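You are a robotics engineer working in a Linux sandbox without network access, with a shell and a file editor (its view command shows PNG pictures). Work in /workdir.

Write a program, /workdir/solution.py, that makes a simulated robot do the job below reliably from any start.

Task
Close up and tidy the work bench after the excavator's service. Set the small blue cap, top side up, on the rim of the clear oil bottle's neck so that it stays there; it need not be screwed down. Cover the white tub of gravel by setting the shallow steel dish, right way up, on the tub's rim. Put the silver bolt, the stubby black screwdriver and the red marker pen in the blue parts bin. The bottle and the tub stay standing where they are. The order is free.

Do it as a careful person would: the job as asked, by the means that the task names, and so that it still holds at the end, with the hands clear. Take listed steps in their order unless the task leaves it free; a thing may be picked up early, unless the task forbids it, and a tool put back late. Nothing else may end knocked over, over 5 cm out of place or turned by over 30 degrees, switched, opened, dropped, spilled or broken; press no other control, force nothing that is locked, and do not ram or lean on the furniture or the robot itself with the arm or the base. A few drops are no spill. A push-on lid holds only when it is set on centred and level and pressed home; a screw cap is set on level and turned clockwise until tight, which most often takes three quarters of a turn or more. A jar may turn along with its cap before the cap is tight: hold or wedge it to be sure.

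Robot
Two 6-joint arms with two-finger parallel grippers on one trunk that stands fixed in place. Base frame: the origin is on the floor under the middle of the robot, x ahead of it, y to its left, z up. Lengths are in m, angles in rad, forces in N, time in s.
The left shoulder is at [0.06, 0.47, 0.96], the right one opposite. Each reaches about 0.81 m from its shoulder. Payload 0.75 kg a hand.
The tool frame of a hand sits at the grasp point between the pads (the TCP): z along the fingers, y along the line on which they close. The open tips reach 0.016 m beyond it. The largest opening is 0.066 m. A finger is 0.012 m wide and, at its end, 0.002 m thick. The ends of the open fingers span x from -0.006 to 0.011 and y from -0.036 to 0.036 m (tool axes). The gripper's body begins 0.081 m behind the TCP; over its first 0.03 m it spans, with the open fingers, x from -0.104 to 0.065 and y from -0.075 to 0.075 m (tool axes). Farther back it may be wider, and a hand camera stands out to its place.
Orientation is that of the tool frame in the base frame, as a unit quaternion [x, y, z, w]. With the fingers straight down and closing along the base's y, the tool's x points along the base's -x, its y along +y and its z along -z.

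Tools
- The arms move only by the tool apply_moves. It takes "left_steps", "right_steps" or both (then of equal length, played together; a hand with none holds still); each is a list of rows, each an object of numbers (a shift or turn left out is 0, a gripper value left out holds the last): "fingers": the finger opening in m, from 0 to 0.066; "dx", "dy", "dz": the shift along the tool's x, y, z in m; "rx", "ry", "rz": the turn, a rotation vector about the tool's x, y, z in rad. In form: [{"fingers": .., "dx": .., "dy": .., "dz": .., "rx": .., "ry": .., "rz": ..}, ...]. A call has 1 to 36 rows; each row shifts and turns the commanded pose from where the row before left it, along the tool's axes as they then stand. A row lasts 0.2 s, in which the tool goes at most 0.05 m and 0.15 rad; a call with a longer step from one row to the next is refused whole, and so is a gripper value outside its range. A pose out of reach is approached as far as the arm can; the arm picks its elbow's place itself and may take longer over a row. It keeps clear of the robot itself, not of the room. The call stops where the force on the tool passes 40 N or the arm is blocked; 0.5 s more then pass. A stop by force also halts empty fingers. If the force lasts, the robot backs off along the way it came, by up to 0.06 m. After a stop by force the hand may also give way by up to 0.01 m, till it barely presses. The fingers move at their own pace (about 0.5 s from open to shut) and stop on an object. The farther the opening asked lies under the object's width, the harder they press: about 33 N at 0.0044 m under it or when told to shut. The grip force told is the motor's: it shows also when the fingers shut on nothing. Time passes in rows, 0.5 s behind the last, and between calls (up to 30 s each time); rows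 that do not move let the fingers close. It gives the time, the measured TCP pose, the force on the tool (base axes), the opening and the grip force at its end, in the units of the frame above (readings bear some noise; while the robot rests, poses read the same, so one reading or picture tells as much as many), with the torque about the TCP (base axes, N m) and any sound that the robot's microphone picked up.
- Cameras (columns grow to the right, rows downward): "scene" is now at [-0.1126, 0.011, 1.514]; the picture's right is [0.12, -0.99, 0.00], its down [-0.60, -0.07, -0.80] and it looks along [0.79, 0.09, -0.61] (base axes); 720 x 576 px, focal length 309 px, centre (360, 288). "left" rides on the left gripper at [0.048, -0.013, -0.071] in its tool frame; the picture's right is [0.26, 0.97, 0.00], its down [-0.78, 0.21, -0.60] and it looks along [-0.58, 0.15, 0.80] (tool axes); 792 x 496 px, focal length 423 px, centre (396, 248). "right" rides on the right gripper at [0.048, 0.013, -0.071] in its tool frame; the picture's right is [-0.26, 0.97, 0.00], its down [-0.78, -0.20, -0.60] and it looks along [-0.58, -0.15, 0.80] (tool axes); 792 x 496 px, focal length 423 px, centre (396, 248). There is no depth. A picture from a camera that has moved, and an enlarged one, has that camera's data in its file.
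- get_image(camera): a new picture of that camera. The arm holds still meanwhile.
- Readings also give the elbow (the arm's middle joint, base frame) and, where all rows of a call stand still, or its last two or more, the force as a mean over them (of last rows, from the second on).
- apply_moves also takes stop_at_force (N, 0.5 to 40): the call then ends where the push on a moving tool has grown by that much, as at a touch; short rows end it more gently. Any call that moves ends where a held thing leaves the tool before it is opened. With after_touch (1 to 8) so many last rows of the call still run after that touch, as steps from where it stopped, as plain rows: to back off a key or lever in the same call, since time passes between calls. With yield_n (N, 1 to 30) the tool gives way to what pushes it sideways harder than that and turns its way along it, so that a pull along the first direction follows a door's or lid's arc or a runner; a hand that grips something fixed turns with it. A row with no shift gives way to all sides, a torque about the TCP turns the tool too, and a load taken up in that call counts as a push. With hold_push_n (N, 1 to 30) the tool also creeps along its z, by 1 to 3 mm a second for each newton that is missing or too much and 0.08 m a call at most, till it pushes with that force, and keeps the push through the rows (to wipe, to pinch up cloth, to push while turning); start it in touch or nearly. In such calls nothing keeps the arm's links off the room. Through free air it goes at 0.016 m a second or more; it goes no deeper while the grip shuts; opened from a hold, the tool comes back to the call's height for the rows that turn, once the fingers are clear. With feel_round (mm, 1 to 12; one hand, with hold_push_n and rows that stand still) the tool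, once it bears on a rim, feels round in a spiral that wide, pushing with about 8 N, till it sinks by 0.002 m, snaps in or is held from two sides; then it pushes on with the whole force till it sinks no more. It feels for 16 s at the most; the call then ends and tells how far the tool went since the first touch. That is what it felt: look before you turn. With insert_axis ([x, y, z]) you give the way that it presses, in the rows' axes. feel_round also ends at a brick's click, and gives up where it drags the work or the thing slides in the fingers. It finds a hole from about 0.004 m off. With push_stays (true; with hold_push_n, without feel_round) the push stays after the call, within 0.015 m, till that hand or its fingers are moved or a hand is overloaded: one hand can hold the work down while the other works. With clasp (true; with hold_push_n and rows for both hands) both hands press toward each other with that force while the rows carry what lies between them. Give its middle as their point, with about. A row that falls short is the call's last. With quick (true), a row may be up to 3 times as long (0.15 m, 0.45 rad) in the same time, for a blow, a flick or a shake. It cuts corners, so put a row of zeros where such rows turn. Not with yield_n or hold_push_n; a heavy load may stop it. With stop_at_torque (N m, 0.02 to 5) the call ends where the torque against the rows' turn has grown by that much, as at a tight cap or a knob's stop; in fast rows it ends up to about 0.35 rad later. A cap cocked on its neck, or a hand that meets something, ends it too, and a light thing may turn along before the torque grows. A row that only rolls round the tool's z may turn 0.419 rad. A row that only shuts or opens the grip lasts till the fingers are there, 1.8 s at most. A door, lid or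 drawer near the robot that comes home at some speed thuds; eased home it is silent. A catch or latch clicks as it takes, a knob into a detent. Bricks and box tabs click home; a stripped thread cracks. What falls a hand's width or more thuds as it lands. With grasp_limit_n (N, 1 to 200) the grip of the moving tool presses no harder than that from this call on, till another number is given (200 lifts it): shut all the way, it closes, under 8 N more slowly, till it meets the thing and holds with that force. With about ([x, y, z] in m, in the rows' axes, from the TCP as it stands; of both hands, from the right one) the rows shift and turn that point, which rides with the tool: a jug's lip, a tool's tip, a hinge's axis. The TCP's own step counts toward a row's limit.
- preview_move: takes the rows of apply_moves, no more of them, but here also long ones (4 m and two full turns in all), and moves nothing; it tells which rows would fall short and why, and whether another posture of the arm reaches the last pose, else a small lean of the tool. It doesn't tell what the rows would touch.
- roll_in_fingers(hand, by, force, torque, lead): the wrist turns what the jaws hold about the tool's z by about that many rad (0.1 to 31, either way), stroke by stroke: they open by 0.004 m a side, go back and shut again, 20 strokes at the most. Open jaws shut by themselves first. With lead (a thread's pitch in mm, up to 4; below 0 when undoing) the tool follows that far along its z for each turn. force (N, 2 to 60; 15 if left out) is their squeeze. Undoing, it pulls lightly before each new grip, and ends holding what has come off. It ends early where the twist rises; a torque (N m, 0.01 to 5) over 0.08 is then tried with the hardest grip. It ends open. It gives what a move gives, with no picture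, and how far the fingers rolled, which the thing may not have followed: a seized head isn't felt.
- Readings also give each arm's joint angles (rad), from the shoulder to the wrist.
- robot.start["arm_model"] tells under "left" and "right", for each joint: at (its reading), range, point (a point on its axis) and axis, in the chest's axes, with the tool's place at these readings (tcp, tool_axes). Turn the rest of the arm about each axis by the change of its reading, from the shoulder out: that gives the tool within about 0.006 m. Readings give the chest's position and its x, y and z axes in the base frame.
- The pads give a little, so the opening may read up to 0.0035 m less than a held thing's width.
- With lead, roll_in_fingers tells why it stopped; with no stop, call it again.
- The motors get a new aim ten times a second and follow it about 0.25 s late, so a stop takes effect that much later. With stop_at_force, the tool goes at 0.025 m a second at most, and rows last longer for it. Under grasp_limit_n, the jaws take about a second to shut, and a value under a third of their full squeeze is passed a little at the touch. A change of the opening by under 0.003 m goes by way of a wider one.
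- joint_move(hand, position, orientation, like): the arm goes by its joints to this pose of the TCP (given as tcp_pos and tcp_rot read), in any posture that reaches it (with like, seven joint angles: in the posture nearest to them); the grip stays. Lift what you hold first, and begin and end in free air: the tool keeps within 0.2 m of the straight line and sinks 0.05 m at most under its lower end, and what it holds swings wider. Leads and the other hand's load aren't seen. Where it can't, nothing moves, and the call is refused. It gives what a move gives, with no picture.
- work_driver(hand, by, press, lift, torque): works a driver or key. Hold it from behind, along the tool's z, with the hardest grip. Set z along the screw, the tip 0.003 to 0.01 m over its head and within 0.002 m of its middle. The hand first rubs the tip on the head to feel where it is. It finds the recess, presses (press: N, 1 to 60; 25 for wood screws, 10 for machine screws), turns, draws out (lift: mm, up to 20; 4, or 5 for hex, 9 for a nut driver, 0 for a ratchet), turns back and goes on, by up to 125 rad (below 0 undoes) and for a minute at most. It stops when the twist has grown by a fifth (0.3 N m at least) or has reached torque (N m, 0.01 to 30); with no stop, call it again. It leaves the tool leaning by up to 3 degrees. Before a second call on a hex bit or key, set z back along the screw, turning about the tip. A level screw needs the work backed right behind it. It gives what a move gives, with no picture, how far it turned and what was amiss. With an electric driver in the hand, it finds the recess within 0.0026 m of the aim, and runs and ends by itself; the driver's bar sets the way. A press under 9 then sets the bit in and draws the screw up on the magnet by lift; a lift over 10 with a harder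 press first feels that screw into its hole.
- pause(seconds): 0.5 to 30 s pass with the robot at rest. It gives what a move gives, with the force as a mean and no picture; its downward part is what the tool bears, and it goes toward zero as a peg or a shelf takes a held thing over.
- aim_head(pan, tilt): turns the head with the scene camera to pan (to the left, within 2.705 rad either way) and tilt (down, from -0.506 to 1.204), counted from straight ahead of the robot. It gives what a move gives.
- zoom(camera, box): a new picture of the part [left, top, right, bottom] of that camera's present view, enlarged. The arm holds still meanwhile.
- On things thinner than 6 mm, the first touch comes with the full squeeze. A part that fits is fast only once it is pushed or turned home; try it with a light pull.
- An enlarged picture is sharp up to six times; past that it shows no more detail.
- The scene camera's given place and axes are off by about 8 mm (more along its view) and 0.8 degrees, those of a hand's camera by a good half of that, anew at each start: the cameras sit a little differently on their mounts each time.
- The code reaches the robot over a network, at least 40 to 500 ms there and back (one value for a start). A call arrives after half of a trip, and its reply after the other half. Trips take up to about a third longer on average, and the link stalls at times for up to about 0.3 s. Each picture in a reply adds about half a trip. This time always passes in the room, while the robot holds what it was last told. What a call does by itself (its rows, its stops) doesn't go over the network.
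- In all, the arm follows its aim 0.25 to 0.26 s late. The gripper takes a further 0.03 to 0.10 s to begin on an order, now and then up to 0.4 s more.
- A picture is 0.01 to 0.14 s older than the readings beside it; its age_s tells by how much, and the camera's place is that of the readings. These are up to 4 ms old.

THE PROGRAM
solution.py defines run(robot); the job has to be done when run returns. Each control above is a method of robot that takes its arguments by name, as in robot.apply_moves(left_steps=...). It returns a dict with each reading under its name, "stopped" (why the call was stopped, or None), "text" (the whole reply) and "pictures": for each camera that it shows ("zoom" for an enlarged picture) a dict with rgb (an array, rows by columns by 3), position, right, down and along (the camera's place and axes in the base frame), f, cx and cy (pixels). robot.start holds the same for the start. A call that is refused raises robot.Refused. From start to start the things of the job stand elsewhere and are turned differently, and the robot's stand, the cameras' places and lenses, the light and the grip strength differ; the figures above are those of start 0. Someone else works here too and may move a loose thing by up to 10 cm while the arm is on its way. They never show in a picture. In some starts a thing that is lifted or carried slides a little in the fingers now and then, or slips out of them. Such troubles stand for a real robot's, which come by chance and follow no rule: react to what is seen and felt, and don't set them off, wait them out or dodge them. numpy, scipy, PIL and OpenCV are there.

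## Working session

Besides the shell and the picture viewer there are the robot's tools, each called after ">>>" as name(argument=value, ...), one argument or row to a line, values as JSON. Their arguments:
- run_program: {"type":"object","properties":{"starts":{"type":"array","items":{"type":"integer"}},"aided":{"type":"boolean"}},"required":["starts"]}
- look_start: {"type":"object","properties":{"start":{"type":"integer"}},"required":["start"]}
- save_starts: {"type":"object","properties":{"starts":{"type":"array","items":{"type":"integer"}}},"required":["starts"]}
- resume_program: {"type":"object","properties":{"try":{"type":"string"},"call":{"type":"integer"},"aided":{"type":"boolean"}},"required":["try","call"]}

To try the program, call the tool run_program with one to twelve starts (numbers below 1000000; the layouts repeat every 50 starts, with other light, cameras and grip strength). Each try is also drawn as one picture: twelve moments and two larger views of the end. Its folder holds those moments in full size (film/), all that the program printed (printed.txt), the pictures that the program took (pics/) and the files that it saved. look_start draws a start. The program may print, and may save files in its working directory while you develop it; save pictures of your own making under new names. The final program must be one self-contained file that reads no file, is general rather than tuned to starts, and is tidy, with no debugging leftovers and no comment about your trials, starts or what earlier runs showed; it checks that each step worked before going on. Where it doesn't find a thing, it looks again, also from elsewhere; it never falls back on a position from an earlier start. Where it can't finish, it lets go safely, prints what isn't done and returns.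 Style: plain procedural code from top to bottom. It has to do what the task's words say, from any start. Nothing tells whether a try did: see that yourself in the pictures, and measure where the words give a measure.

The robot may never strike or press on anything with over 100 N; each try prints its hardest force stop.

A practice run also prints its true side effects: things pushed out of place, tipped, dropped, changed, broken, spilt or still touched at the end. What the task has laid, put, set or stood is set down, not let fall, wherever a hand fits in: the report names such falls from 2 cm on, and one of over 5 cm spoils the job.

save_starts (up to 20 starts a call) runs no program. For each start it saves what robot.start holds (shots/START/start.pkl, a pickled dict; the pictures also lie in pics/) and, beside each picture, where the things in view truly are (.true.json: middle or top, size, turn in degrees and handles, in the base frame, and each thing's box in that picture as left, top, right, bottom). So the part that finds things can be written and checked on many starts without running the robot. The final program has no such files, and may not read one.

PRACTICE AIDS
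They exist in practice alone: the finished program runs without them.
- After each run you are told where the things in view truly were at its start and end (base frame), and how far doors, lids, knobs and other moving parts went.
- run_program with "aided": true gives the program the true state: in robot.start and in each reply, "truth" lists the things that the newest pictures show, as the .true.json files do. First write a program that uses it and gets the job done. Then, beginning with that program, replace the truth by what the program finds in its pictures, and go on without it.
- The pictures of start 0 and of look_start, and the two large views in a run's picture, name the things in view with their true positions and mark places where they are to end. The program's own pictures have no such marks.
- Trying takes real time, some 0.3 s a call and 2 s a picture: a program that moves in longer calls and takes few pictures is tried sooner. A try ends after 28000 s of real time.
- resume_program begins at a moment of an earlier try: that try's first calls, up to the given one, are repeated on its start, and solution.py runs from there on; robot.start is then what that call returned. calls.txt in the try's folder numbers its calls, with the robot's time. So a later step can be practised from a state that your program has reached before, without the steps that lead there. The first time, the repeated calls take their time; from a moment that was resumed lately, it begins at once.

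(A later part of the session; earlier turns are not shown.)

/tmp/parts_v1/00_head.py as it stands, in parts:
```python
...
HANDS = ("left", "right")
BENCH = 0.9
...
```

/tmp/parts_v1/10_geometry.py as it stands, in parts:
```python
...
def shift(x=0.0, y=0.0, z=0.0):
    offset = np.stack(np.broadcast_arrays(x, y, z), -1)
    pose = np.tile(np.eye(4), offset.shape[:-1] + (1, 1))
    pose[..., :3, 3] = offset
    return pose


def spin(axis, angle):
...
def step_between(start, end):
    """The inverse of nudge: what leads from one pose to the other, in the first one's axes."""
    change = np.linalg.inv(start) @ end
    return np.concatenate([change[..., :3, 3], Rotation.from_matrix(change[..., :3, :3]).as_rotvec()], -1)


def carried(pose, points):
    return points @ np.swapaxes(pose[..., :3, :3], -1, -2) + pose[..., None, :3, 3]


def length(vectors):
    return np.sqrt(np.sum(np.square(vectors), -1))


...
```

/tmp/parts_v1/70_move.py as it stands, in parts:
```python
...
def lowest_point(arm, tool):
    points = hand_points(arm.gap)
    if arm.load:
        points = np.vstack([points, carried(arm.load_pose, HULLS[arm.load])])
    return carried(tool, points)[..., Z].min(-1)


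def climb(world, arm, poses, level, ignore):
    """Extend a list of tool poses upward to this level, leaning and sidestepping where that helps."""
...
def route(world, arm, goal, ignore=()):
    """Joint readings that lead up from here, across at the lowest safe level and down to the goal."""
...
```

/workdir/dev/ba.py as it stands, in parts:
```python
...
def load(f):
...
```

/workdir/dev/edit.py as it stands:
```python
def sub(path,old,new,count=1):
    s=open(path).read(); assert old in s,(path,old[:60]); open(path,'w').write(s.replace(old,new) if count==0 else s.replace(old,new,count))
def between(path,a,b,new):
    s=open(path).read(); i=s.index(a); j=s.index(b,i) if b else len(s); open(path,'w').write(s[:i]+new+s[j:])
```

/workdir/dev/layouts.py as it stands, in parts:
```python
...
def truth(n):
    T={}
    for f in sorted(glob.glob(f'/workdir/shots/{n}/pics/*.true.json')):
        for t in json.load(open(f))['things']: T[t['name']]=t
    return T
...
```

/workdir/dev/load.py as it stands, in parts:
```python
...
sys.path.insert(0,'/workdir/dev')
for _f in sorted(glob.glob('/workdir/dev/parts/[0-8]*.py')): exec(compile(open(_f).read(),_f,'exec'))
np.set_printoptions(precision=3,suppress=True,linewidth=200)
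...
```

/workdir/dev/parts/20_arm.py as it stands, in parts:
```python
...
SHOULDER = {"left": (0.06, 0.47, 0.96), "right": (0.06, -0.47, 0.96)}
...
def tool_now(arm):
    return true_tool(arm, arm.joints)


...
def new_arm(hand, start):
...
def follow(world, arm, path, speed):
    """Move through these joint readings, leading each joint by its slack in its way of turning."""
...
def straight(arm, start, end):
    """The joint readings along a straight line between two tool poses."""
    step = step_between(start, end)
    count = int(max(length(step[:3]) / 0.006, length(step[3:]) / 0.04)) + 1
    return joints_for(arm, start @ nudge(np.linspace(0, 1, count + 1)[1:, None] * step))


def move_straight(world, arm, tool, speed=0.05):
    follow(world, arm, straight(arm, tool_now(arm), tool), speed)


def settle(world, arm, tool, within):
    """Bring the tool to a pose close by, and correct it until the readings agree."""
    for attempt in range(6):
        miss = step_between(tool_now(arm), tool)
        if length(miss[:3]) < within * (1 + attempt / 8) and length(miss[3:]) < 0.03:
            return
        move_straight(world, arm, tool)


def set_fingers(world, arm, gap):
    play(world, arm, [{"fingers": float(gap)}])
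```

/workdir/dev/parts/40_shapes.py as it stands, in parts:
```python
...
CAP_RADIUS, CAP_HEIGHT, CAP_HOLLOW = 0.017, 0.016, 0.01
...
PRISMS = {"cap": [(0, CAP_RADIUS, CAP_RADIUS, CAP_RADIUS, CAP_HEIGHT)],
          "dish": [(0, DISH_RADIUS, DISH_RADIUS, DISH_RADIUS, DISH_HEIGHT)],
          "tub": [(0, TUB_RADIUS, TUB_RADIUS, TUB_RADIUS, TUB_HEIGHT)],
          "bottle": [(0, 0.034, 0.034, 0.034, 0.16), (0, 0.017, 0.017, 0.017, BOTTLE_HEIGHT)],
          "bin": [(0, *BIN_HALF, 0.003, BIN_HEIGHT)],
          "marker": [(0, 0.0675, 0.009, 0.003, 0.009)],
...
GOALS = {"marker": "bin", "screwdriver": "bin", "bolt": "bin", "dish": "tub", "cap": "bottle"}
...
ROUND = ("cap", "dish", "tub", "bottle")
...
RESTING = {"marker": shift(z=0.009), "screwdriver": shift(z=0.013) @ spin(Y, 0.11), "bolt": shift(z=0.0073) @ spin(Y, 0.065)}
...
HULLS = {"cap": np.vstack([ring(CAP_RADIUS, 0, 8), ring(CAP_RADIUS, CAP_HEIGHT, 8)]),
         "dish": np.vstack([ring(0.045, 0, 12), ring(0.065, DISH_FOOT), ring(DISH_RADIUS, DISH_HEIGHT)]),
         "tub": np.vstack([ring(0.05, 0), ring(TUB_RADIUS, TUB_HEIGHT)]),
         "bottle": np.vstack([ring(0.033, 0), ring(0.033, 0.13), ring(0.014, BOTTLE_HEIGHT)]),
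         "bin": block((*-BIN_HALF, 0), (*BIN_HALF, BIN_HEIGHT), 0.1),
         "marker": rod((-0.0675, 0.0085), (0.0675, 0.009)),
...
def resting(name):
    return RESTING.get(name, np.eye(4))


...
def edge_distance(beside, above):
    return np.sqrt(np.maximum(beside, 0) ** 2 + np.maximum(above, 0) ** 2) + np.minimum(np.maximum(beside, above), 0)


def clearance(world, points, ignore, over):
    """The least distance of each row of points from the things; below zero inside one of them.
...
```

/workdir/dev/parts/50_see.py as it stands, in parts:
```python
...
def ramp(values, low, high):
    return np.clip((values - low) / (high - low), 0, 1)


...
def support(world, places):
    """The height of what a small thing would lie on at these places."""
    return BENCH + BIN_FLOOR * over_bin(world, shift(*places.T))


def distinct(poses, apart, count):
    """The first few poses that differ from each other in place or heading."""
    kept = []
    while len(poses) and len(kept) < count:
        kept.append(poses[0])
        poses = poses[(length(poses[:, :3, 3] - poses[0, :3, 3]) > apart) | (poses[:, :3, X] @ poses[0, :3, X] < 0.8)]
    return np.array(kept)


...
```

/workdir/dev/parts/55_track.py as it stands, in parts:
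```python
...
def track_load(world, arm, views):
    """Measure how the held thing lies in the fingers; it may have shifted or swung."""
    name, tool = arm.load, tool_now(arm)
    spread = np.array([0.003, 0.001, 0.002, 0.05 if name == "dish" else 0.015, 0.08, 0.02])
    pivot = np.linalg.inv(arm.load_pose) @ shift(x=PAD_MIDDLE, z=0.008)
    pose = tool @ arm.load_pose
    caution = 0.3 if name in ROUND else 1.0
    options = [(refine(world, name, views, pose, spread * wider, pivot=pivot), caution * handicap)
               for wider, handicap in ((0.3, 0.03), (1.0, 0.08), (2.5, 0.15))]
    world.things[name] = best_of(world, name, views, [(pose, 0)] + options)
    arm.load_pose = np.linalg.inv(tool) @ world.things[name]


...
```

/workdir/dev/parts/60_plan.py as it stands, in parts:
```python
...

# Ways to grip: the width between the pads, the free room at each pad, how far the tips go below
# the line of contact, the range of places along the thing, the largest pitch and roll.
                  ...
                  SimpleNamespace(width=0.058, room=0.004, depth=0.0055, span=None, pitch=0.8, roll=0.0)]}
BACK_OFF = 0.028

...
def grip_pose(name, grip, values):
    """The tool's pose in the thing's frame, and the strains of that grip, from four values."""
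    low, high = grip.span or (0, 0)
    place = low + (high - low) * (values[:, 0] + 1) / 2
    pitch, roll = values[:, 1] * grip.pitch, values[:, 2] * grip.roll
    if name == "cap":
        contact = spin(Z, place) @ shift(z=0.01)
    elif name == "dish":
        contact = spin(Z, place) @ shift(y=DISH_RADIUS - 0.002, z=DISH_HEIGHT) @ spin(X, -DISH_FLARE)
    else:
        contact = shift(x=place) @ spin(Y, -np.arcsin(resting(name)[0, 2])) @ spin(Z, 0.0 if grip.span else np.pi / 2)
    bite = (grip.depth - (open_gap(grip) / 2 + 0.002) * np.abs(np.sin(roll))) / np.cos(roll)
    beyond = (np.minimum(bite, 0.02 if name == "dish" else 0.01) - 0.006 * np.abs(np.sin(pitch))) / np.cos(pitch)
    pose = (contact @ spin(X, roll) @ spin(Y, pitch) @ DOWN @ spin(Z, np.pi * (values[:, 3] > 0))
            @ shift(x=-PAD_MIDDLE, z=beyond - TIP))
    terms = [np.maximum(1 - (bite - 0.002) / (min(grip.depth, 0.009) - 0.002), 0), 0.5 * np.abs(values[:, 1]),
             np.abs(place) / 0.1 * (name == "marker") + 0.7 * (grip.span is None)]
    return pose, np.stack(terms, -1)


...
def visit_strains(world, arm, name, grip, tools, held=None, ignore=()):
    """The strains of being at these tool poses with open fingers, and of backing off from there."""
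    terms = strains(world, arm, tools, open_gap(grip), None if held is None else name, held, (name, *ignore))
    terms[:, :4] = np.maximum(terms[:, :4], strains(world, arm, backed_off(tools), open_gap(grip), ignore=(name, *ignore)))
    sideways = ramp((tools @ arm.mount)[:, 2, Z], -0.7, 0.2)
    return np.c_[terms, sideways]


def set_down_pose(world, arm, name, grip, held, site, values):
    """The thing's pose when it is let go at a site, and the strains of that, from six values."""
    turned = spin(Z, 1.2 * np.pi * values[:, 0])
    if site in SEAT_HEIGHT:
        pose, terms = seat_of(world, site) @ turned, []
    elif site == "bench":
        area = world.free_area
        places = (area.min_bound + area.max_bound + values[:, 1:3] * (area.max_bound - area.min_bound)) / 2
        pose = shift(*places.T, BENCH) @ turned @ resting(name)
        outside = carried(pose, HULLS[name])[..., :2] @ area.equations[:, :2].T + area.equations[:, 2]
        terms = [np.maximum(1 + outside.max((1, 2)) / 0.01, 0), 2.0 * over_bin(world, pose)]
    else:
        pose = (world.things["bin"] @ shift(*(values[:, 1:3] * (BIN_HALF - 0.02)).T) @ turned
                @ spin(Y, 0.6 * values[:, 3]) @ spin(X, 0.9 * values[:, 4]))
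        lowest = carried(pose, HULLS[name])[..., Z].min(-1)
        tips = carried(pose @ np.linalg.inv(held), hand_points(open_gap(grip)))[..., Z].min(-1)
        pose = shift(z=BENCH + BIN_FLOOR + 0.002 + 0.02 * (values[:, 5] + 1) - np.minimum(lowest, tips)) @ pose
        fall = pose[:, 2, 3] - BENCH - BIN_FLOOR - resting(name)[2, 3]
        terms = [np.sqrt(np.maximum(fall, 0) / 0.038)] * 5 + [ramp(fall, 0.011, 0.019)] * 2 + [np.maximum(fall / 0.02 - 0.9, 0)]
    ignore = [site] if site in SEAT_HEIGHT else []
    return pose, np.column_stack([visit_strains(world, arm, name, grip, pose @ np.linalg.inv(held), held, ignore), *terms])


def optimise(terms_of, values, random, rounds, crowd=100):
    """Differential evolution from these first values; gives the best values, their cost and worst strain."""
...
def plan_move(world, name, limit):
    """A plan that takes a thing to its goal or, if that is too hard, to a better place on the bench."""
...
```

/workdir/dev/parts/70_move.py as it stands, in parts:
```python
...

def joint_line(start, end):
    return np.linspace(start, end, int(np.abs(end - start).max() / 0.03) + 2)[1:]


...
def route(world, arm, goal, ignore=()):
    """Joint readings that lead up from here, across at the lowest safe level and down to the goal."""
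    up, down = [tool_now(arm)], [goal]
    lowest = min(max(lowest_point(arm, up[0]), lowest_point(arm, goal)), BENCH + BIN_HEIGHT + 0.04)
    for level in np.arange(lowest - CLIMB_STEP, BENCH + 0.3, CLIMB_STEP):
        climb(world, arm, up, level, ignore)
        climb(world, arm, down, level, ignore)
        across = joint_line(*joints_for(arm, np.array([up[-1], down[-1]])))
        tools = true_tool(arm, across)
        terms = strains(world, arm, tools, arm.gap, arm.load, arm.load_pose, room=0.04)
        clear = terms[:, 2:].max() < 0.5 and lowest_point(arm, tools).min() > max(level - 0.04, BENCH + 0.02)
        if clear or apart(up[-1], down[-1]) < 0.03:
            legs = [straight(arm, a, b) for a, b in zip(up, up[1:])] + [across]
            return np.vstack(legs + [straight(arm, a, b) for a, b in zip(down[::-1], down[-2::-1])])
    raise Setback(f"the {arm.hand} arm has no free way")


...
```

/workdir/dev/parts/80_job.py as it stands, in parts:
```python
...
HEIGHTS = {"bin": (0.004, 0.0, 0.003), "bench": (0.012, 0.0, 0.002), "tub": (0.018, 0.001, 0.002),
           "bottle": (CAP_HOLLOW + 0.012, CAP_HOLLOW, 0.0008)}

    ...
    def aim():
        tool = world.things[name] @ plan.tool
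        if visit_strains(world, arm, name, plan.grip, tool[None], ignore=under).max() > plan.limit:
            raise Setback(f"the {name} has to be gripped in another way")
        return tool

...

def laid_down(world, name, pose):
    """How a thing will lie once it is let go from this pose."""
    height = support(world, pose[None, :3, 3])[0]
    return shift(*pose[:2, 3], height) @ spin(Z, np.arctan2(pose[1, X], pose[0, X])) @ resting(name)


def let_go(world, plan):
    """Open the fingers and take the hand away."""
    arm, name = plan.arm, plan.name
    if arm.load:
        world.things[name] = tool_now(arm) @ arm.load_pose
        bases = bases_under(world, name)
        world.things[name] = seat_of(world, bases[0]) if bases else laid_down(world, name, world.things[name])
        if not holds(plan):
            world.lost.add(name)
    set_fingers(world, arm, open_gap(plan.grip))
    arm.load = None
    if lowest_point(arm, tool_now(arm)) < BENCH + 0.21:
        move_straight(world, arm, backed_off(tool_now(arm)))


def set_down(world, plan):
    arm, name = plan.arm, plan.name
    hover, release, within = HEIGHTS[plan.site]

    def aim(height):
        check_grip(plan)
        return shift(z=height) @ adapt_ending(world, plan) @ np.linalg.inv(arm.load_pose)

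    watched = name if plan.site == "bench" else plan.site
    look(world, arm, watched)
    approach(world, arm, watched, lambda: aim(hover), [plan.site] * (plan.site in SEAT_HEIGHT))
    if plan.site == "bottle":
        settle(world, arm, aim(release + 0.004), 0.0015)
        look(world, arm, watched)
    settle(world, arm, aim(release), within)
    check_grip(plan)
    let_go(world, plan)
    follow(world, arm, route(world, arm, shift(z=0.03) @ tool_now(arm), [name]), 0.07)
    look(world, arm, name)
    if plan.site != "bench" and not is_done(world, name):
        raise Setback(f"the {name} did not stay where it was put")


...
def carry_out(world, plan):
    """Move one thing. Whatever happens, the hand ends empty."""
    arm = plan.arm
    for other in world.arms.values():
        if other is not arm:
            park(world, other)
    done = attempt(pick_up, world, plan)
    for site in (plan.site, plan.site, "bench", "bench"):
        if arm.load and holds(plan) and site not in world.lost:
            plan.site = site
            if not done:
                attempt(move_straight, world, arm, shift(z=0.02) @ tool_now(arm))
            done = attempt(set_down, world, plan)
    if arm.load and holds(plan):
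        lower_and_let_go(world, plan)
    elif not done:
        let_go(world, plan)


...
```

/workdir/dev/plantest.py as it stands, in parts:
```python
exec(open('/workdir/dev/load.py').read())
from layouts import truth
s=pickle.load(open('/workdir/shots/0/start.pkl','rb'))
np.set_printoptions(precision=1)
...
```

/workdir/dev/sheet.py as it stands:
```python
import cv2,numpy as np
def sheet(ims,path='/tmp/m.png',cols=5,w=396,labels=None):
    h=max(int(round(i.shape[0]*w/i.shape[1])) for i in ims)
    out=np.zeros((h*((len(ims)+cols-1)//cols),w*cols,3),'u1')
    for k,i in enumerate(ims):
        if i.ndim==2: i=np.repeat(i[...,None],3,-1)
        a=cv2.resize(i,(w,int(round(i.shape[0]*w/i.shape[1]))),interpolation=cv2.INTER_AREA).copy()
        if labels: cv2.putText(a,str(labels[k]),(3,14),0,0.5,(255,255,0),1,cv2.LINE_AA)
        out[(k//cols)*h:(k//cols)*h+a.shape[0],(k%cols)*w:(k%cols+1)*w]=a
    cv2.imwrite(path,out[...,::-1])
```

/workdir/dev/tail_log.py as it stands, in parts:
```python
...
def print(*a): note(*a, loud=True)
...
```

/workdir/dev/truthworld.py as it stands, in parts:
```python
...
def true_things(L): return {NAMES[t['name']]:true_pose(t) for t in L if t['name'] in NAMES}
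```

```bash
cd /workdir/dev; pkill -f plantest.py; cat /tmp/plan24.txt; rm -rf /tmp/parts_v2; cp -r parts /tmp/parts_v2; cat > /tmp/e1.py <<'EOF'
import sys; sys.path.insert(0,'/workdir/dev')
from edit import *
P='/workdir/dev/parts/'
between(P+'20_arm.py','def settle(','def set_fingers','''def settle(world, arm, tool, within):
    """Bring the tool to a pose close by and correct it until the readings agree, but never force it."""
    corrected = 0.0
    for attempt in range(6):
        miss = step_between(tool_now(arm), tool)
        if corrected > 0.008 or (length(miss[:3]) < within * (1 + attempt / 8) and length(miss[3:]) < 0.03):
            return
        corrected += length(miss[:3]) * (attempt > 0)
        move_straight(world, arm, tool)


''')
# laid_down: vectorised, next to support
between(P+'80_job.py','def laid_down(','def let_go(','')
sub(P+'50_see.py','def distinct(','''def laid_down(world, name, poses):
    """How a thing will lie once it is let go from each of these poses."""
    places = shift(*poses[:, :2, 3].T, support(world, poses[:, :3, 3]))
    return places @ spin(Z, np.arctan2(poses[:, 1, X], poses[:, 0, X])) @ resting(name)


def distinct(''')
sub(P+'80_job.py','laid_down(world, name, world.things[name])','laid_down(world, name, world.things[name][None])[0]')
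sub(P+'60_plan.py','''        terms = [np.sqrt(np.maximum(fall, 0) / 0.038)] * 5 + [ramp(fall, 0.011, 0.019)] * 2 + [np.maximum(fall / 0.02 - 0.9, 0)]
''','''        room = clearance(world, carried(laid_down(world, name, pose), HULLS[name]), (name, "bin"), None)
        terms = [np.sqrt(np.maximum(fall, 0) / 0.038)] * 5 + [ramp(fall, 0.011, 0.019)] * 2
        terms += [np.maximum(fall / 0.02 - 0.9, 0)] + [ramp(-room, -0.008, 0.004)] * 4
''')
# grips: bite as a field
between(P+'60_plan.py','# Ways to grip','BACK_OFF =','''def way_to_grip(width, room, depth, bite, span, pitch, roll):
    """The width between the pads, the free room at each pad, how far the tips may go below the line
    of contact and how far they should, the range of places along the thing, the largest pitch and roll."""
    return SimpleNamespace(width=width, room=room, depth=depth, bite=bite, span=span, pitch=pitch, roll=roll)


GRIPS = {"cap": [way_to_grip(0.034, 0.008, 0.007, 0.007, (-4, 4), 0.85, 0.0)],
         "dish": [way_to_grip(0.004, 0.011, 0.023, 0.023, (-4, 4), 0.7, 0.0)],
         "marker": [way_to_grip(0.017, 0.006, 0.0075, 0.0075, (-0.045, 0.045), 0.8, 0.45)],
         "screwdriver": [way_to_grip(0.035, 0.005, 0.014, 0.012, (-0.034, -0.024), 0.8, 0.55)],
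         "bolt": [way_to_grip(0.0095, 0.005, 0.006, 0.006, (-0.008, 0.004), 0.8, 0.4),
                  way_to_grip(0.058, 0.004, 0.0055, 0.0055, None, 0.8, 0.0)]}
''')
sub(P+'60_plan.py','np.minimum(bite, 0.02 if name == "dish" else 0.01)','np.minimum(bite, grip.bite)')
# rise
sub(P+'70_move.py','def joint_line(','''def through(arm, poses):
    return [joints for start, end in zip(poses, poses[1:]) for joints in straight(arm, start, end)]


def rise(world, arm, height, ignore=()):
    poses = [tool_now(arm)]
    climb(world, arm, poses, lowest_point(arm, poses[0]) + height, ignore)
    follow(world, arm, through(arm, poses), 0.07)


def joint_line(''')
sub(P+'70_move.py','''            legs = [straight(arm, a, b) for a, b in zip(up, up[1:])] + [across]
            return np.vstack(legs + [straight(arm, a, b) for a, b in zip(down[::-1], down[-2::-1])])
''','''            return np.array([*through(arm, up), *across, *through(arm, down[::-1])])
''')
sub(P+'80_job.py','follow(world, arm, route(world, arm, shift(z=0.03) @ tool_now(arm), [name]), 0.07)','rise(world, arm, 0.025, [name])')
sub(P+'80_job.py','attempt(move_straight, world, arm, shift(z=0.02) @ tool_now(arm))','attempt(rise, world, arm, 0.02)')
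sub(P+'80_job.py','"bottle": (CAP_HOLLOW + 0.012, CAP_HOLLOW, 0.0008)','"bottle": (CAP_HOLLOW + 0.012, CAP_HOLLOW - 0.0015, 0.0008)')
sub(P+'80_job.py','aim(release + 0.004)','aim(release + 0.0055)')
sub(P+'55_track.py','caution = 0.3 if name in ROUND else 1.0','caution = 0.3 if name == "dish" else 1.0')
sub(P+'55_track.py','((0.3, 0.03), (1.0, 0.08), (2.5, 0.15))','((0.3, 0.02), (1.0, 0.08), (2.5, 0.15))')
EOF
python /tmp/e1.py; ./build.sh log; cat load.py; cat layouts.py | head -30; cat truthworld.py
```

```text
24 | mark l 3.6 f14 | scre l 1.1 f 3 | bolt l 2.9 f14 | dish r 0.7 | cap r 0.1 19s
25 | mark l 2.8 f10 | scre l 0.9 f 3 | bolt l 1.2 f 3 | dish l 0.9> r 0.0 | cap r 0.0 20s
26 | mark l 2.6 f 8 | scre l 1.4 f 5 | bolt l 3.5 f13 | dish r 0.0 | cap r 0.0 23s
27 | mark l 4.5 f16 | scre l 3.3 f12 | bolt l 2.9 f12 | dish l 0.7> r 0.2 | cap r 0.0 25s
28 | mark l 5.9 f16 | scre l 1.9 f 5 | bolt l 8.0 f22E | dish l 1.1> r 0.1 | cap r 0.1 18s
29 | mark l 6.9 f26 | scre l 4.5 f16 | bolt l 2.3 f 7E | dish l 0.5> r 0.0 | cap r 0.0 25s
30 | mark l 3.8 f11 | scre l 0.7 f 3 | bolt l 2.6 f 9 | dish l 0.1> r 0.0 | cap r 0.1 22s
1488 ../solution.py
import glob,pickle,sys,time,json
sys.path.insert(0,'/workdir/dev')
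for _f in sorted(glob.glob('/workdir/dev/parts/[0-8]*.py')): exec(compile(open(_f).read(),_f,'exec'))
np.set_printoptions(precision=3,suppress=True,linewidth=200)
from sheet import sheet
exec(open('/workdir/dev/truthworld.py').read())
def readlog(run):
    L=pickle.load(open(f'/workdir/runs/{run}/log.pkl','rb')); out=[]
    for d in L:
        v=SimpleNamespace(**d); v.png=v.rgb; v.rgb=None; v.hand=v.arm; out.append(v)
    return out
def img(v):
    if v.rgb is None: v.rgb=cv2.imdecode(v.png,1)
    return v.rgb
def draw(im,v,P,col=(255,0,0),closed=False,dots=False):
    uv=np.round(project(v,P).clip(-9999,9999)*16).astype('i4')
    if dots:
        for p in uv: cv2.circle(im,tuple(map(int,p)),24,col,-1,cv2.LINE_AA,4)
    else: cv2.polylines(im,[uv],closed,col,1,cv2.LINE_AA,4)
def rebuild(L,v,base=None):
    """a world and a usable view for log entry v"""
    arms={h:SimpleNamespace(hand=h,**a) for h,a in v.arms.items()}
    new=hasattr(v,'before')
    w=SimpleNamespace(arms=arms,things=dict(v.things) if new else true_things(v.truth.values()),random=np.random.default_rng(0),lost=set(),bench=getattr(v,'scene_bench',None))
    img(v); v.arm=arms[v.hand] if v.hand else None
    v.postures={h:(a.joints,a.gap) for h,a in arms.items()}
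    v.bench=None if new else bench_colour(v)
    if new and v.tag=='survey':
        for a in arms.values(): a.bench=getattr(a,'bench',None)
    return w
def pair(L,i):
    w=rebuild(L,L[i+1]); rebuild(L,L[i]); L[i].arm=w.arms[L[i].hand]
    return w,L[i].arm,[L[i+1],L[i]]
def overlay(w,v,name,pose,grain=0.0008,size=300,margin=0.008):
    P=windows(w,[v],name,pose,margin,grain)
    if not P: return None
    P=P[0]; c,sh,o=evidence(name,P,pose[None]); px,_,fit,vis,_,sp,sf,sv=DEBUG
    k=size/max(P.rgb.shape[:2]); im=np.zeros((size,size,3),'u1'); b=cv2.resize(P.rgb,None,fx=k,fy=k,interpolation=cv2.INTER_CUBIC)[:size,:size]; im[:b.shape[0],:b.shape[1]]=b
    for p,f,ok in zip((px[0]+.5)*k-.5,fit[0],vis[0]):
        if ok: cv2.circle(im,tuple(map(int,np.round(p*16))),20,(0,255,0) if f>0.5 else (255,255,0) if f>0.25 else (255,0,0),-1,cv2.LINE_AA,4)
    for p,f,ok in zip((sp[0]+.5)*k-.5,sf[0],sv[0]):
        if ok: cv2.circle(im,tuple(map(int,np.round(p*16))),44,(0,255,255) if f>0.5 else (255,0,255),1,cv2.LINE_AA,4)
    return im,c[0],sh[0],o[0]
def survey_of(run):
    L=readlog(run); w=rebuild(L,L[0]); V=[L[0]]
    for v in L[1:]:
        if v.tag!='survey': break
        post={h:(a['joints'],a['gap']) for h,a in v.arms.items()}
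        img(v); v.arm=w.arms[v.hand]; v.postures=post; v.bench=bench_colour(v)
        if v.bench is None: v.bench=V[-1].bench
        V.append(v)
    return w,V
RUNS=['010_start3']+[f'011_start{n}' for n in (0,1,2,4,6,7,8,9,11,13,16,19)]
def crop(im,px,pad=12):
    lo,hi=px.min(0)-pad,px.max(0)+pad; n=int((hi-lo).max()); return cv2.getRectSubPix(im,(n,n),tuple(map(float,np.round((lo+hi)/2))))
def big(im,w): return cv2.resize(im,(w,w),interpolation=cv2.INTER_CUBIC)
import json,glob,sys,numpy as np,cv2
sys.path.insert(0,'/workdir/dev')
from sheet import sheet
def truth(n):
    T={}
    for f in sorted(glob.glob(f'/workdir/shots/{n}/pics/*.true.json')):
        for t in json.load(open(f))['things']: T[t['name']]=t
    return T
if __name__=='__main__':
  ims=[]
  for n in range(40):
    T=truth(n); im=np.full((170,390,3),70,'u1'); S=280
    def P(p): return (int((0.68-p[1])*S),int((0.85-p[0])*S))
    for k,t in T.items():
        c=np.array(t['centre'])
        col={'lid':(0,200,255),'bottle of hydraulic oil':(230,200,90),'steel parts dish':(170,170,170),'tub of model gravel':(255,255,255),'marker pen':(255,0,0),'parts bin':(40,80,255),'stubby screwdriver':(0,0,0),'bolt':(0,255,0)}.get(k)
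        if col is None: continue
        if abs(t['size'][0]-t['size'][1])<0.005: cv2.circle(im,P(c),int(t['size'][0]/2*S),col,-1)
        else:
            a=np.radians(t['yaw']); u=np.array([np.cos(a),np.sin(a)]); v=np.array([-u[1],u[0]])
            cv2.fillPoly(im,[np.array([P(c[:2]+i*u*t['size'][0]/2+j*v*t['size'][1]/2) for i,j in((1,1),(1,-1),(-1,-1),(-1,1))])],col)
            if k=='parts bin': cv2.circle(im,P(c[:2]-v*0.1),5,(255,255,255),-1)
    im[-1]=0; im[:,-1]=0
    ims.append(im)
  sheet(ims,cols=5,w=390,labels=list(range(40)))
NAMES={'lid':'cap','bottle of hydraulic oil':'bottle','steel parts dish':'dish','tub of model gravel':'tub','marker pen':'marker','parts bin':'bin','stubby screwdriver':'screwdriver','bolt':'bolt'}
def true_pose(t):
    n=NAMES[t['name']]; c=t['centre']
    return shift(c[0],c[1],t['foot_top_z'][0])@spin(Z,np.radians(t['yaw']-90*(n=='bin')))@resting(n)
def true_things(L): return {NAMES[t['name']]:true_pose(t) for t in L if t['name'] in NAMES}
```

```bash
cd /workdir/dev; cat > /tmp/p19.py <<'EOF'
exec(open('/workdir/dev/load.py').read())
from layouts import truth
s=pickle.load(open('/workdir/shots/0/start.pkl','rb'))
np.set_printoptions(precision=2)
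# distance of each small thing from the bin and others, all layouts
for n in range(40):
    T=true_things(truth(n).values()); line=f'{n:2d} bin {T["bin"][:2,3]} yaw {np.degrees(np.arctan2(T["bin"][1,0],T["bin"][0,0])):4.0f}'
    for name in ('marker','screwdriver','bolt','cap','dish'):
        if name not in T: continue
        best=(9,None)
        for o in ('bin','bottle','tub'):
            if o not in T: continue
            P=carried(np.linalg.inv(T[o]),T[name][None,:3,3])[0]
            m,a,b,r,t=PRISMS[o][0]
            d=edge_distance(abs(P[0])-a+r,abs(P[1])-b+r)-r
            best=min(best,(d,o))
        if best[0]<0.085: line+=f' | {name} {best[0]*1000:.0f} {best[1]} at {T[name][:2,3]}'
    print(line)
EOF
python /tmp/p19.py
```

```text
 0 bin [0.46 0.25] yaw    1 | marker 72 bin at [0.44 0.4 ] | screwdriver 62 bin at [0.47 0.12] | bolt 70 tub at [0.41 0.03]
 1 bin [0.43 0.24] yaw  -13 | bolt 57 tub at [ 0.41 -0.06]
 2 bin [0.67 0.18] yaw  -95 | bolt 78 tub at [ 0.4  -0.14]
 3 bin [0.39 0.25] yaw    4
 4 bin [0.44 0.3 ] yaw -175 | screwdriver 65 bin at [0.35 0.15]
 5 bin [0.58 0.23] yaw -177 | marker 74 bin at [0.42 0.36] | screwdriver 56 bin at [0.47 0.09]
 6 bin [0.43 0.36] yaw  106 | marker 82 bin at [0.4  0.56]
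 7 bin [0.43 0.29] yaw -178
 8 bin [0.56 0.4 ] yaw  -18
 9 bin [0.49 0.15] yaw    1 | screwdriver 69 bin at [0.34 0.01] | bolt 70 tub at [ 0.37 -0.19]
10 bin [0.54 0.3 ] yaw   -1
11 bin [0.57 0.22] yaw -163 | marker 79 bin at [0.41 0.33]
12 bin [0.51 0.23] yaw  171 | bolt 69 tub at [ 0.4  -0.04] | cap 61 bottle at [ 0.49 -0.45]
13 bin [0.53 0.23] yaw -177 | marker 66 bin at [0.52 0.38]
14 bin [0.54 0.35] yaw -169 | bolt 71 tub at [ 0.44 -0.02]
15 bin [0.54 0.22] yaw   89 | screwdriver 54 bin at [0.47 0.05] | bolt 49 tub at [ 0.47 -0.04]
16 bin [0.56 0.3 ] yaw  179
17 bin [0.63 0.24] yaw -166
18 bin [0.46 0.39] yaw  167 | bolt 79 tub at [0.39 0.12]
19 bin [0.53 0.28] yaw -168 | screwdriver 74 tub at [0.39 0.12] | bolt 48 bin at [0.51 0.15]
20 bin [0.46 0.28] yaw  -14
21 bin [0.57 0.25] yaw   10 | screwdriver 67 bin at [0.39 0.19] | cap 66 bottle at [ 0.54 -0.4 ]
22 bin [0.54 0.28] yaw  176
23 bin [0.58 0.34] yaw   -8 | cap 82 bottle at [ 0.54 -0.35]
24 bin [0.51 0.21] yaw -180 | screwdriver 56 bin at [0.34 0.14]
25 bin [0.53 0.29] yaw  174
26 bin [0.36 0.12] yaw  -50 | bolt 84 tub at [ 0.31 -0.16]
27 bin [0.48 0.27] yaw   27 | marker 67 bin at [0.51 0.45] | screwdriver 66 bin at [0.48 0.12]
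28 bin [0.63 0.27] yaw   -6 | bolt 80 tub at [ 0.46 -0.05]
29 bin [0.6  0.26] yaw  170 | cap 69 bottle at [ 0.54 -0.4 ]
30 bin [0.59 0.33] yaw    0 | screwdriver 80 bin at [0.45 0.18] | cap 62 bottle at [ 0.54 -0.35]
31 bin [0.43 0.36] yaw   10
32 bin [0.52 0.3 ] yaw  -21 | marker 82 bin at [0.52 0.47] | cap 81 bottle at [ 0.59 -0.4 ]
33 bin [0.62 0.25] yaw    1 | screwdriver 80 bin at [0.48 0.1 ] | bolt 49 tub at [ 0.44 -0.07]
34 bin [0.54 0.32] yaw    5 | bolt 51 tub at [0.39 0.07]
35 bin [0.42 0.25] yaw    1 | marker 81 bin at [0.51 0.41]
36 bin [0.64 0.32] yaw   -1
37 bin [0.52 0.21] yaw    6 | marker 62 bin at [0.49 0.35] | cap 47 bottle at [ 0.54 -0.5 ]
38 bin [0.67 0.33] yaw   22 | cap 77 bottle at [ 0.59 -0.35]
39 bin [0.47 0.28] yaw   -9 | bolt 83 tub at [0.51 0.03] | cap 77 bottle at [ 0.54 -0.4 ]
```

```bash
cd /workdir/dev; cat > /tmp/p19.py <<'EOF'
exec(open('/workdir/dev/load.py').read())
from layouts import truth
s=pickle.load(open('/workdir/shots/0/start.pkl','rb'))
np.set_printoptions(precision=2)
def pick_only(w,name,arm,grip):
    def terms_of(v):
        tool,g=grip_pose(name,grip,v); return np.hstack([g,visit_strains(w,arm,name,grip,w.things[name]@tool)])
    v,c,worst=optimise(terms_of,w.random.uniform(-1,1,(1000,4)),w.random,40)
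    return v[0],c,terms_of(v)[0]
for n,name in ((19,'bolt'),(2,'marker'),(28,'bolt'),(29,'marker')):
    w=SimpleNamespace(things=true_things(truth(n).values()),random=np.random.default_rng(0),arms={h:new_arm(h,s) for h in HANDS},lost=set())
    p=w.things[name]; print(n,name,p[:2,3],np.degrees(np.arctan2(p[1,0],p[0,0])).round(), 'bin',w.things['bin'][:2,3],np.degrees(np.arctan2(w.things['bin'][1,0],w.things['bin'][0,0])).round())
    for arm in w.arms.values():
        for grip in GRIPS[name]:
            print('  ',arm.hand,grip.span,*pick_only(w,name,arm,grip))
    w.free_area=ConvexHull(np.vstack([carried(p,HULLS[k])[:,:2] for k,p in w.things.items()]))
    plan_move(w,name,1.3)
    for q in w.tried: print('     ',q.arm.hand,q.site,q.grip.span,round(q.cost,1),q.terms)
EOF
python /tmp/p19.py
```

```text
19 bolt [0.51 0.15] 163.0 bin [0.53 0.28] -168.0
   left (-0.008, 0.004) [-1.    0.17 -0.93  0.71] 14.574776306157514 [1.04 0.08 0.   1.   0.   1.25 0.   0.1 ]
   left None [ 0.47  0.33 -0.46  0.96] 5.476700216152644 [0.   0.16 0.7  1.07 0.   1.   0.   0.08]
   right (-0.008, 0.004) [-0.81  0.24 -1.    0.72] 103.19196243244355 [1.11 0.12 0.   3.05 1.02 1.31 0.04 0.02]
   right None [-0.65  0.93  0.4   0.56] 101.81331921741557 [0.   0.47 0.7  2.07 1.3  2.06 1.   0.56]
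      left bin (-0.008, 0.004) 15.1 [1.04 0.08 0.   1.   0.   1.25 0.   0.09 0.05 0.   0.5  0.   0.   0.   0.2  0.2  0.2  0.2  0.2  0.   0.   0.   0.   0.   0.   0.  ]
      left bin None 5.9 [0.   0.16 0.7  1.07 0.   1.   0.   0.08 0.   0.   0.38 0.   0.   0.13 0.23 0.23 0.23 0.23 0.23 0.   0.   0.   0.   0.   0.   0.  ]
      left bin (-0.008, 0.004) 15.2 [1.04 0.08 0.   1.   0.   1.25 0.   0.09 0.17 0.   0.44 0.   0.   0.   0.26 0.26 0.26 0.26 0.26 0.   0.   0.   0.   0.   0.   0.  ]
      left bin None 5.9 [0.   0.16 0.7  1.07 0.   1.   0.   0.08 0.   0.   0.32 0.   0.   0.1  0.23 0.23 0.23 0.23 0.23 0.   0.   0.   0.   0.   0.   0.  ]
      left bench (-0.008, 0.004) 15.0 [1.04 0.08 0.   1.   0.   1.25 0.   0.1  0.   0.   0.   0.   0.   0.1  0.   0.   0.04 0.15 0.   0.   0.   0.   0.   0.07 0.   0.   0.36 0.   0.   0.07 0.23 0.23 0.23 0.23 0.23 0.   0.   0.   0.
 0.   0.   0.  ]
      left bench (-0.008, 0.004) 15.4 [1.04 0.08 0.   1.   0.   1.25 0.   0.1  0.   0.   0.   0.   0.   0.1  0.   0.   0.   0.04 0.7  0.   0.   0.   0.   0.   0.07 0.   0.3  0.   0.   0.14 0.21 0.21 0.21 0.21 0.21 0.   0.   0.   0.
 0.   0.   0.  ]
      right bench (-0.008, 0.004) 106.8 [1.02 0.04 0.   3.36 1.   1.11 0.   0.   0.91 0.   0.78 0.   0.03 0.   0.34 0.   0.61 0.11 0.   0.   0.   0.79 0.   0.06 0.   0.   0.42 0.   0.   0.02 0.22 0.22 0.22 0.22 0.22 0.   0.   0.   0.
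 0.   0.   0.  ]
      right bench (-0.008, 0.004) 107.8 [1.02 0.04 0.   3.37 1.   1.1  0.   0.   0.99 0.   0.42 0.   0.   0.   0.81 0.   0.   0.38 0.7  0.   0.   0.88 0.56 0.41 0.04 0.   0.31 0.   0.   0.09 0.21 0.21 0.21 0.21 0.21 0.   0.   0.   0.
 0.   0.   0.  ]
2 marker [0.38 0.33] -110.0 bin [0.67 0.18] -95.0
   left (-0.045, 0.045) [-0.   -0.    0.    0.64] 7.408218505199402e-11 [0. 0. 0. 0. 0. 0. 0. 0.]
   right (-0.045, 0.045) [1.   0.92 0.15 0.44] 96.66487159467565 [0.2  0.46 0.45 2.98 1.35 0.   1.   0.56]
      left bin (-0.045, 0.045) 33.4 [0.59 0.36 0.45 0.   0.   0.   0.56 0.41 1.08 0.   1.48 0.   0.7  0.06 0.96 0.96 0.96 0.96 0.96 1.   1.   0.85 0.   0.   0.   0.  ]
      left bin (-0.045, 0.045) 24.6 [0.68 0.43 0.45 0.   0.   0.   0.93 0.46 1.2  0.   1.1  0.   0.14 0.05 1.   1.   1.   1.   1.   1.   1.   1.01 0.   0.   0.   0.  ]
      left bench (-0.045, 0.045) 15.4 [0.05 0.14 0.18 0.   0.   0.   0.   0.05 0.   0.   0.   0.   0.   0.05 0.   0.   0.04 0.28 0.45 0.   0.   0.   0.07 0.24 1.   0.   1.09 0.08 0.92 0.85 0.99 0.99 0.99 0.99 0.99 1.   1.   0.98 0.
 0.   0.   0.  ]
28 bolt [ 0.46 -0.05] 7.0 bin [0.63 0.27] -6.0
   left (-0.008, 0.004) [-1.   -0.66 -0.66  0.13] 1.1375822497715165 [0.74 0.33 0.   0.63 0.   0.   0.28 0.  ]
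   left None [-0.75  0.74 -0.24 -0.61] 1.2715975963565556 [0.   0.37 0.7  0.68 0.   0.   0.43 0.  ]
   right (-0.008, 0.004) [-1.   -0.42  0.04  0.37] 0.0482418250934039 [0.04 0.21 0.   0.04 0.   0.   0.   0.  ]
   right None [-0.59 -0.17  0.26 -0.95] 2.9569941573098593 [0.   0.09 0.7  1.01 0.   1.   0.   0.  ]
      left bin (-0.008, 0.004) 4.0 [0.91 0.23 0.   0.79 0.   0.   0.18 0.16 0.77 0.   0.75 0.   0.   0.   0.5  0.5  0.5  0.5  0.5  0.   0.   0.   0.   0.   0.   0.  ]
      left bin None 3.5 [0.   0.37 0.7  0.67 0.   0.   0.43 0.   0.82 0.   0.61 0.   0.   0.   0.48 0.48 0.48 0.48 0.48 0.   0.   0.   0.   0.   0.   0.  ]
      left bin (-0.008, 0.004) 6.3 [0.73 0.28 0.   0.8  0.   0.   0.09 0.   0.29 0.   0.95 0.   0.   0.1  0.69 0.69 0.69 0.69 0.69 0.9  0.9  0.01 0.   0.   0.   0.  ]
      left bin None 3.5 [0.   0.38 0.7  0.71 0.   0.   0.55 0.41 0.87 0.   0.52 0.   0.   0.23 0.4  0.4  0.4  0.4  0.4  0.   0.   0.   0.   0.   0.   0.  ]
29 marker [0.46 0.46] -67.0 bin [0.6  0.26] 170.0
   left (-0.045, 0.045) [0.   0.   0.   0.62] 8.781407483282579e-11 [0. 0. 0. 0. 0. 0. 0. 0.]
   right (-0.045, 0.045) [-0.14  0.83  0.86  0.42] 275.3339714444629 [1.11 0.41 0.06 7.07 1.57 1.   0.98 0.56]
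      left bin (-0.045, 0.045) 6.7 [0.43 0.24 0.37 0.   0.   0.   0.   0.   0.53 0.   0.59 0.   0.   0.   0.83 0.83 0.83 0.83 0.83 1.   1.   0.42 0.   0.   0.   0.  ]
      left bin (-0.045, 0.045) 5.0 [0.25 0.08 0.2  0.   0.   0.   0.   0.   0.5  0.   0.76 0.   1.   0.   0.65 0.65 0.65 0.65 0.65 0.62 0.62 0.   0.   0.   0.   0.  ]
```

```bash
cd /workdir/dev; cat > stress.py <<'EOF'
exec(open('/workdir/dev/load.py').read())
from layouts import truth
s=pickle.load(open('/workdir/shots/0/start.pkl','rb'))
np.set_printoptions(precision=2)
def pick_only(w,name,arm,grip,skew=0):
    def terms_of(v):
        tool,g=grip_pose(name,grip,v)
        if skew:
            lo,hi=grip.span; pl=lo+(hi-lo)*(v[:,0]+1)/2
            tool=shift(x=pl)@spin(Z,skew)@shift(x=-pl)@tool
        return np.hstack([g,visit_strains(w,arm,name,grip,w.things[name]@tool)])
    v,c,worst=optimise(terms_of,w.random.uniform(-1,1,(300,4)),w.random,20,50)
    return worst
rng=np.random.default_rng(1); res={}
for k in range(int(sys.argv[1])):
    n=k%40
    w=SimpleNamespace(things=true_things(truth(n).values()),random=np.random.default_rng(0),arms={h:new_arm(h,s) for h in HANDS},lost=set())
    for name in GOALS:
        if name not in w.things: continue
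        old=w.things[name]
        for _ in range(100):
            a,r=rng.uniform(0,6.28),rng.uniform(0.04,0.1)
            p=shift(old[0,3]+r*np.cos(a),old[1,3]+r*np.sin(a),BENCH)@spin(Z,np.arctan2(old[1,0],old[0,0])+rng.uniform(-.5,.5))@resting(name)
            gap=clearance(w,carried(p[None],HULLS[name]),(name,),np.zeros(1,bool))[0]
            if gap>0.02 and p[0,3]>0.29: break
        w.things[name]=p
        best=9
        for arm in sorted(w.arms.values(),key=lambda a:length(p[:2,3]-SHOULDER[a.hand][:2])):
            for grip in GRIPS[name]:
                if best>1.0: best=min(best,pick_only(w,name,arm,grip))
        sk=best
        if best>1.05 and name in RESTING:
            g=GRIPS[name][0]
            for skew in (0.6,-0.6):
                g2=SimpleNamespace(**vars(g)); g2.room=g.room+(g.width*0.21+0.011)/2
                for arm in w.arms.values(): sk=min(sk,pick_only(w,name,arm,g2,skew))
        res.setdefault(name,[]).append((best,sk))
        if best>1.05: print(n,name,p[:2,3],'gap %.0f'%(gap*1000),'%.2f -> %.2f'%(best,sk),flush=True)
        w.things[name]=old
for name,r in res.items(): r=np.array(r); print(name,len(r),(r>1.15).sum(0))
EOF
timeout 550 python stress.py 120
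```

```text
5 dish [ 0.71 -0.01] gap 50 2.01 -> 2.01
19 bolt [0.56 0.16] gap 38 1.36 -> 1.00
25 dish [ 0.67 -0.02] gap 50 1.29 -> 1.29
28 dish [0.67 0.02] gap 45 1.29 -> 1.29
32 dish [0.72 0.08] gap 50 1.52 -> 1.52
33 dish [0.7  0.02] gap 50 1.74 -> 1.74
36 dish [ 0.7  -0.01] gap 50 2.02 -> 2.02
38 dish [0.71 0.09] gap 50 1.07 -> 1.07
39 dish [0.66 0.01] gap 50 1.07 -> 1.07
5 dish [ 0.69 -0.06] gap 24 1.52 -> 1.52
11 dish [0.69 0.04] gap 50 1.41 -> 1.41
15 dish [ 0.73 -0.03] gap 50 2.06 -> 2.06
19 dish [0.72 0.01] gap 50 2.24 -> 2.24
21 dish [0.66 0.02] gap 50 1.16 -> 1.16
27 dish [0.7  0.05] gap 50 1.81 -> 1.81
28 dish [0.71 0.04] gap 50 1.67 -> 1.67
36 dish [0.71 0.03] gap 50 1.76 -> 1.76
37 bolt [0.48 0.09] gap 33 1.23 -> 0.99
15 dish [ 0.7  -0.06] gap 50 1.19 -> 1.19
17 dish [ 0.68 -0.02] gap 50 1.48 -> 1.48
19 bolt [0.58 0.17] gap 34 1.51 -> 1.26
19 dish [0.72 0.03] gap 50 2.14 -> 2.14
25 dish [0.68 0.04] gap 50 1.19 -> 1.19
27 screwdriver [0.54 0.16] gap 26 1.35 -> 1.01
28 dish [0.68 0.02] gap 45 1.36 -> 1.36
32 bolt [ 0.56 -0.04] gap 35 1.06 -> 1.00
32 dish [0.74 0.08] gap 50 1.88 -> 1.88
36 dish [0.71 0.09] gap 50 1.06 -> 1.06
38 dish [0.71 0.09] gap 50 1.18 -> 1.18
marker 120 [0 0]
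screwdriver 120 [1 0]
bolt 120 [3 1]
dish 120 [21 21]
cap 120 [0 0]
```

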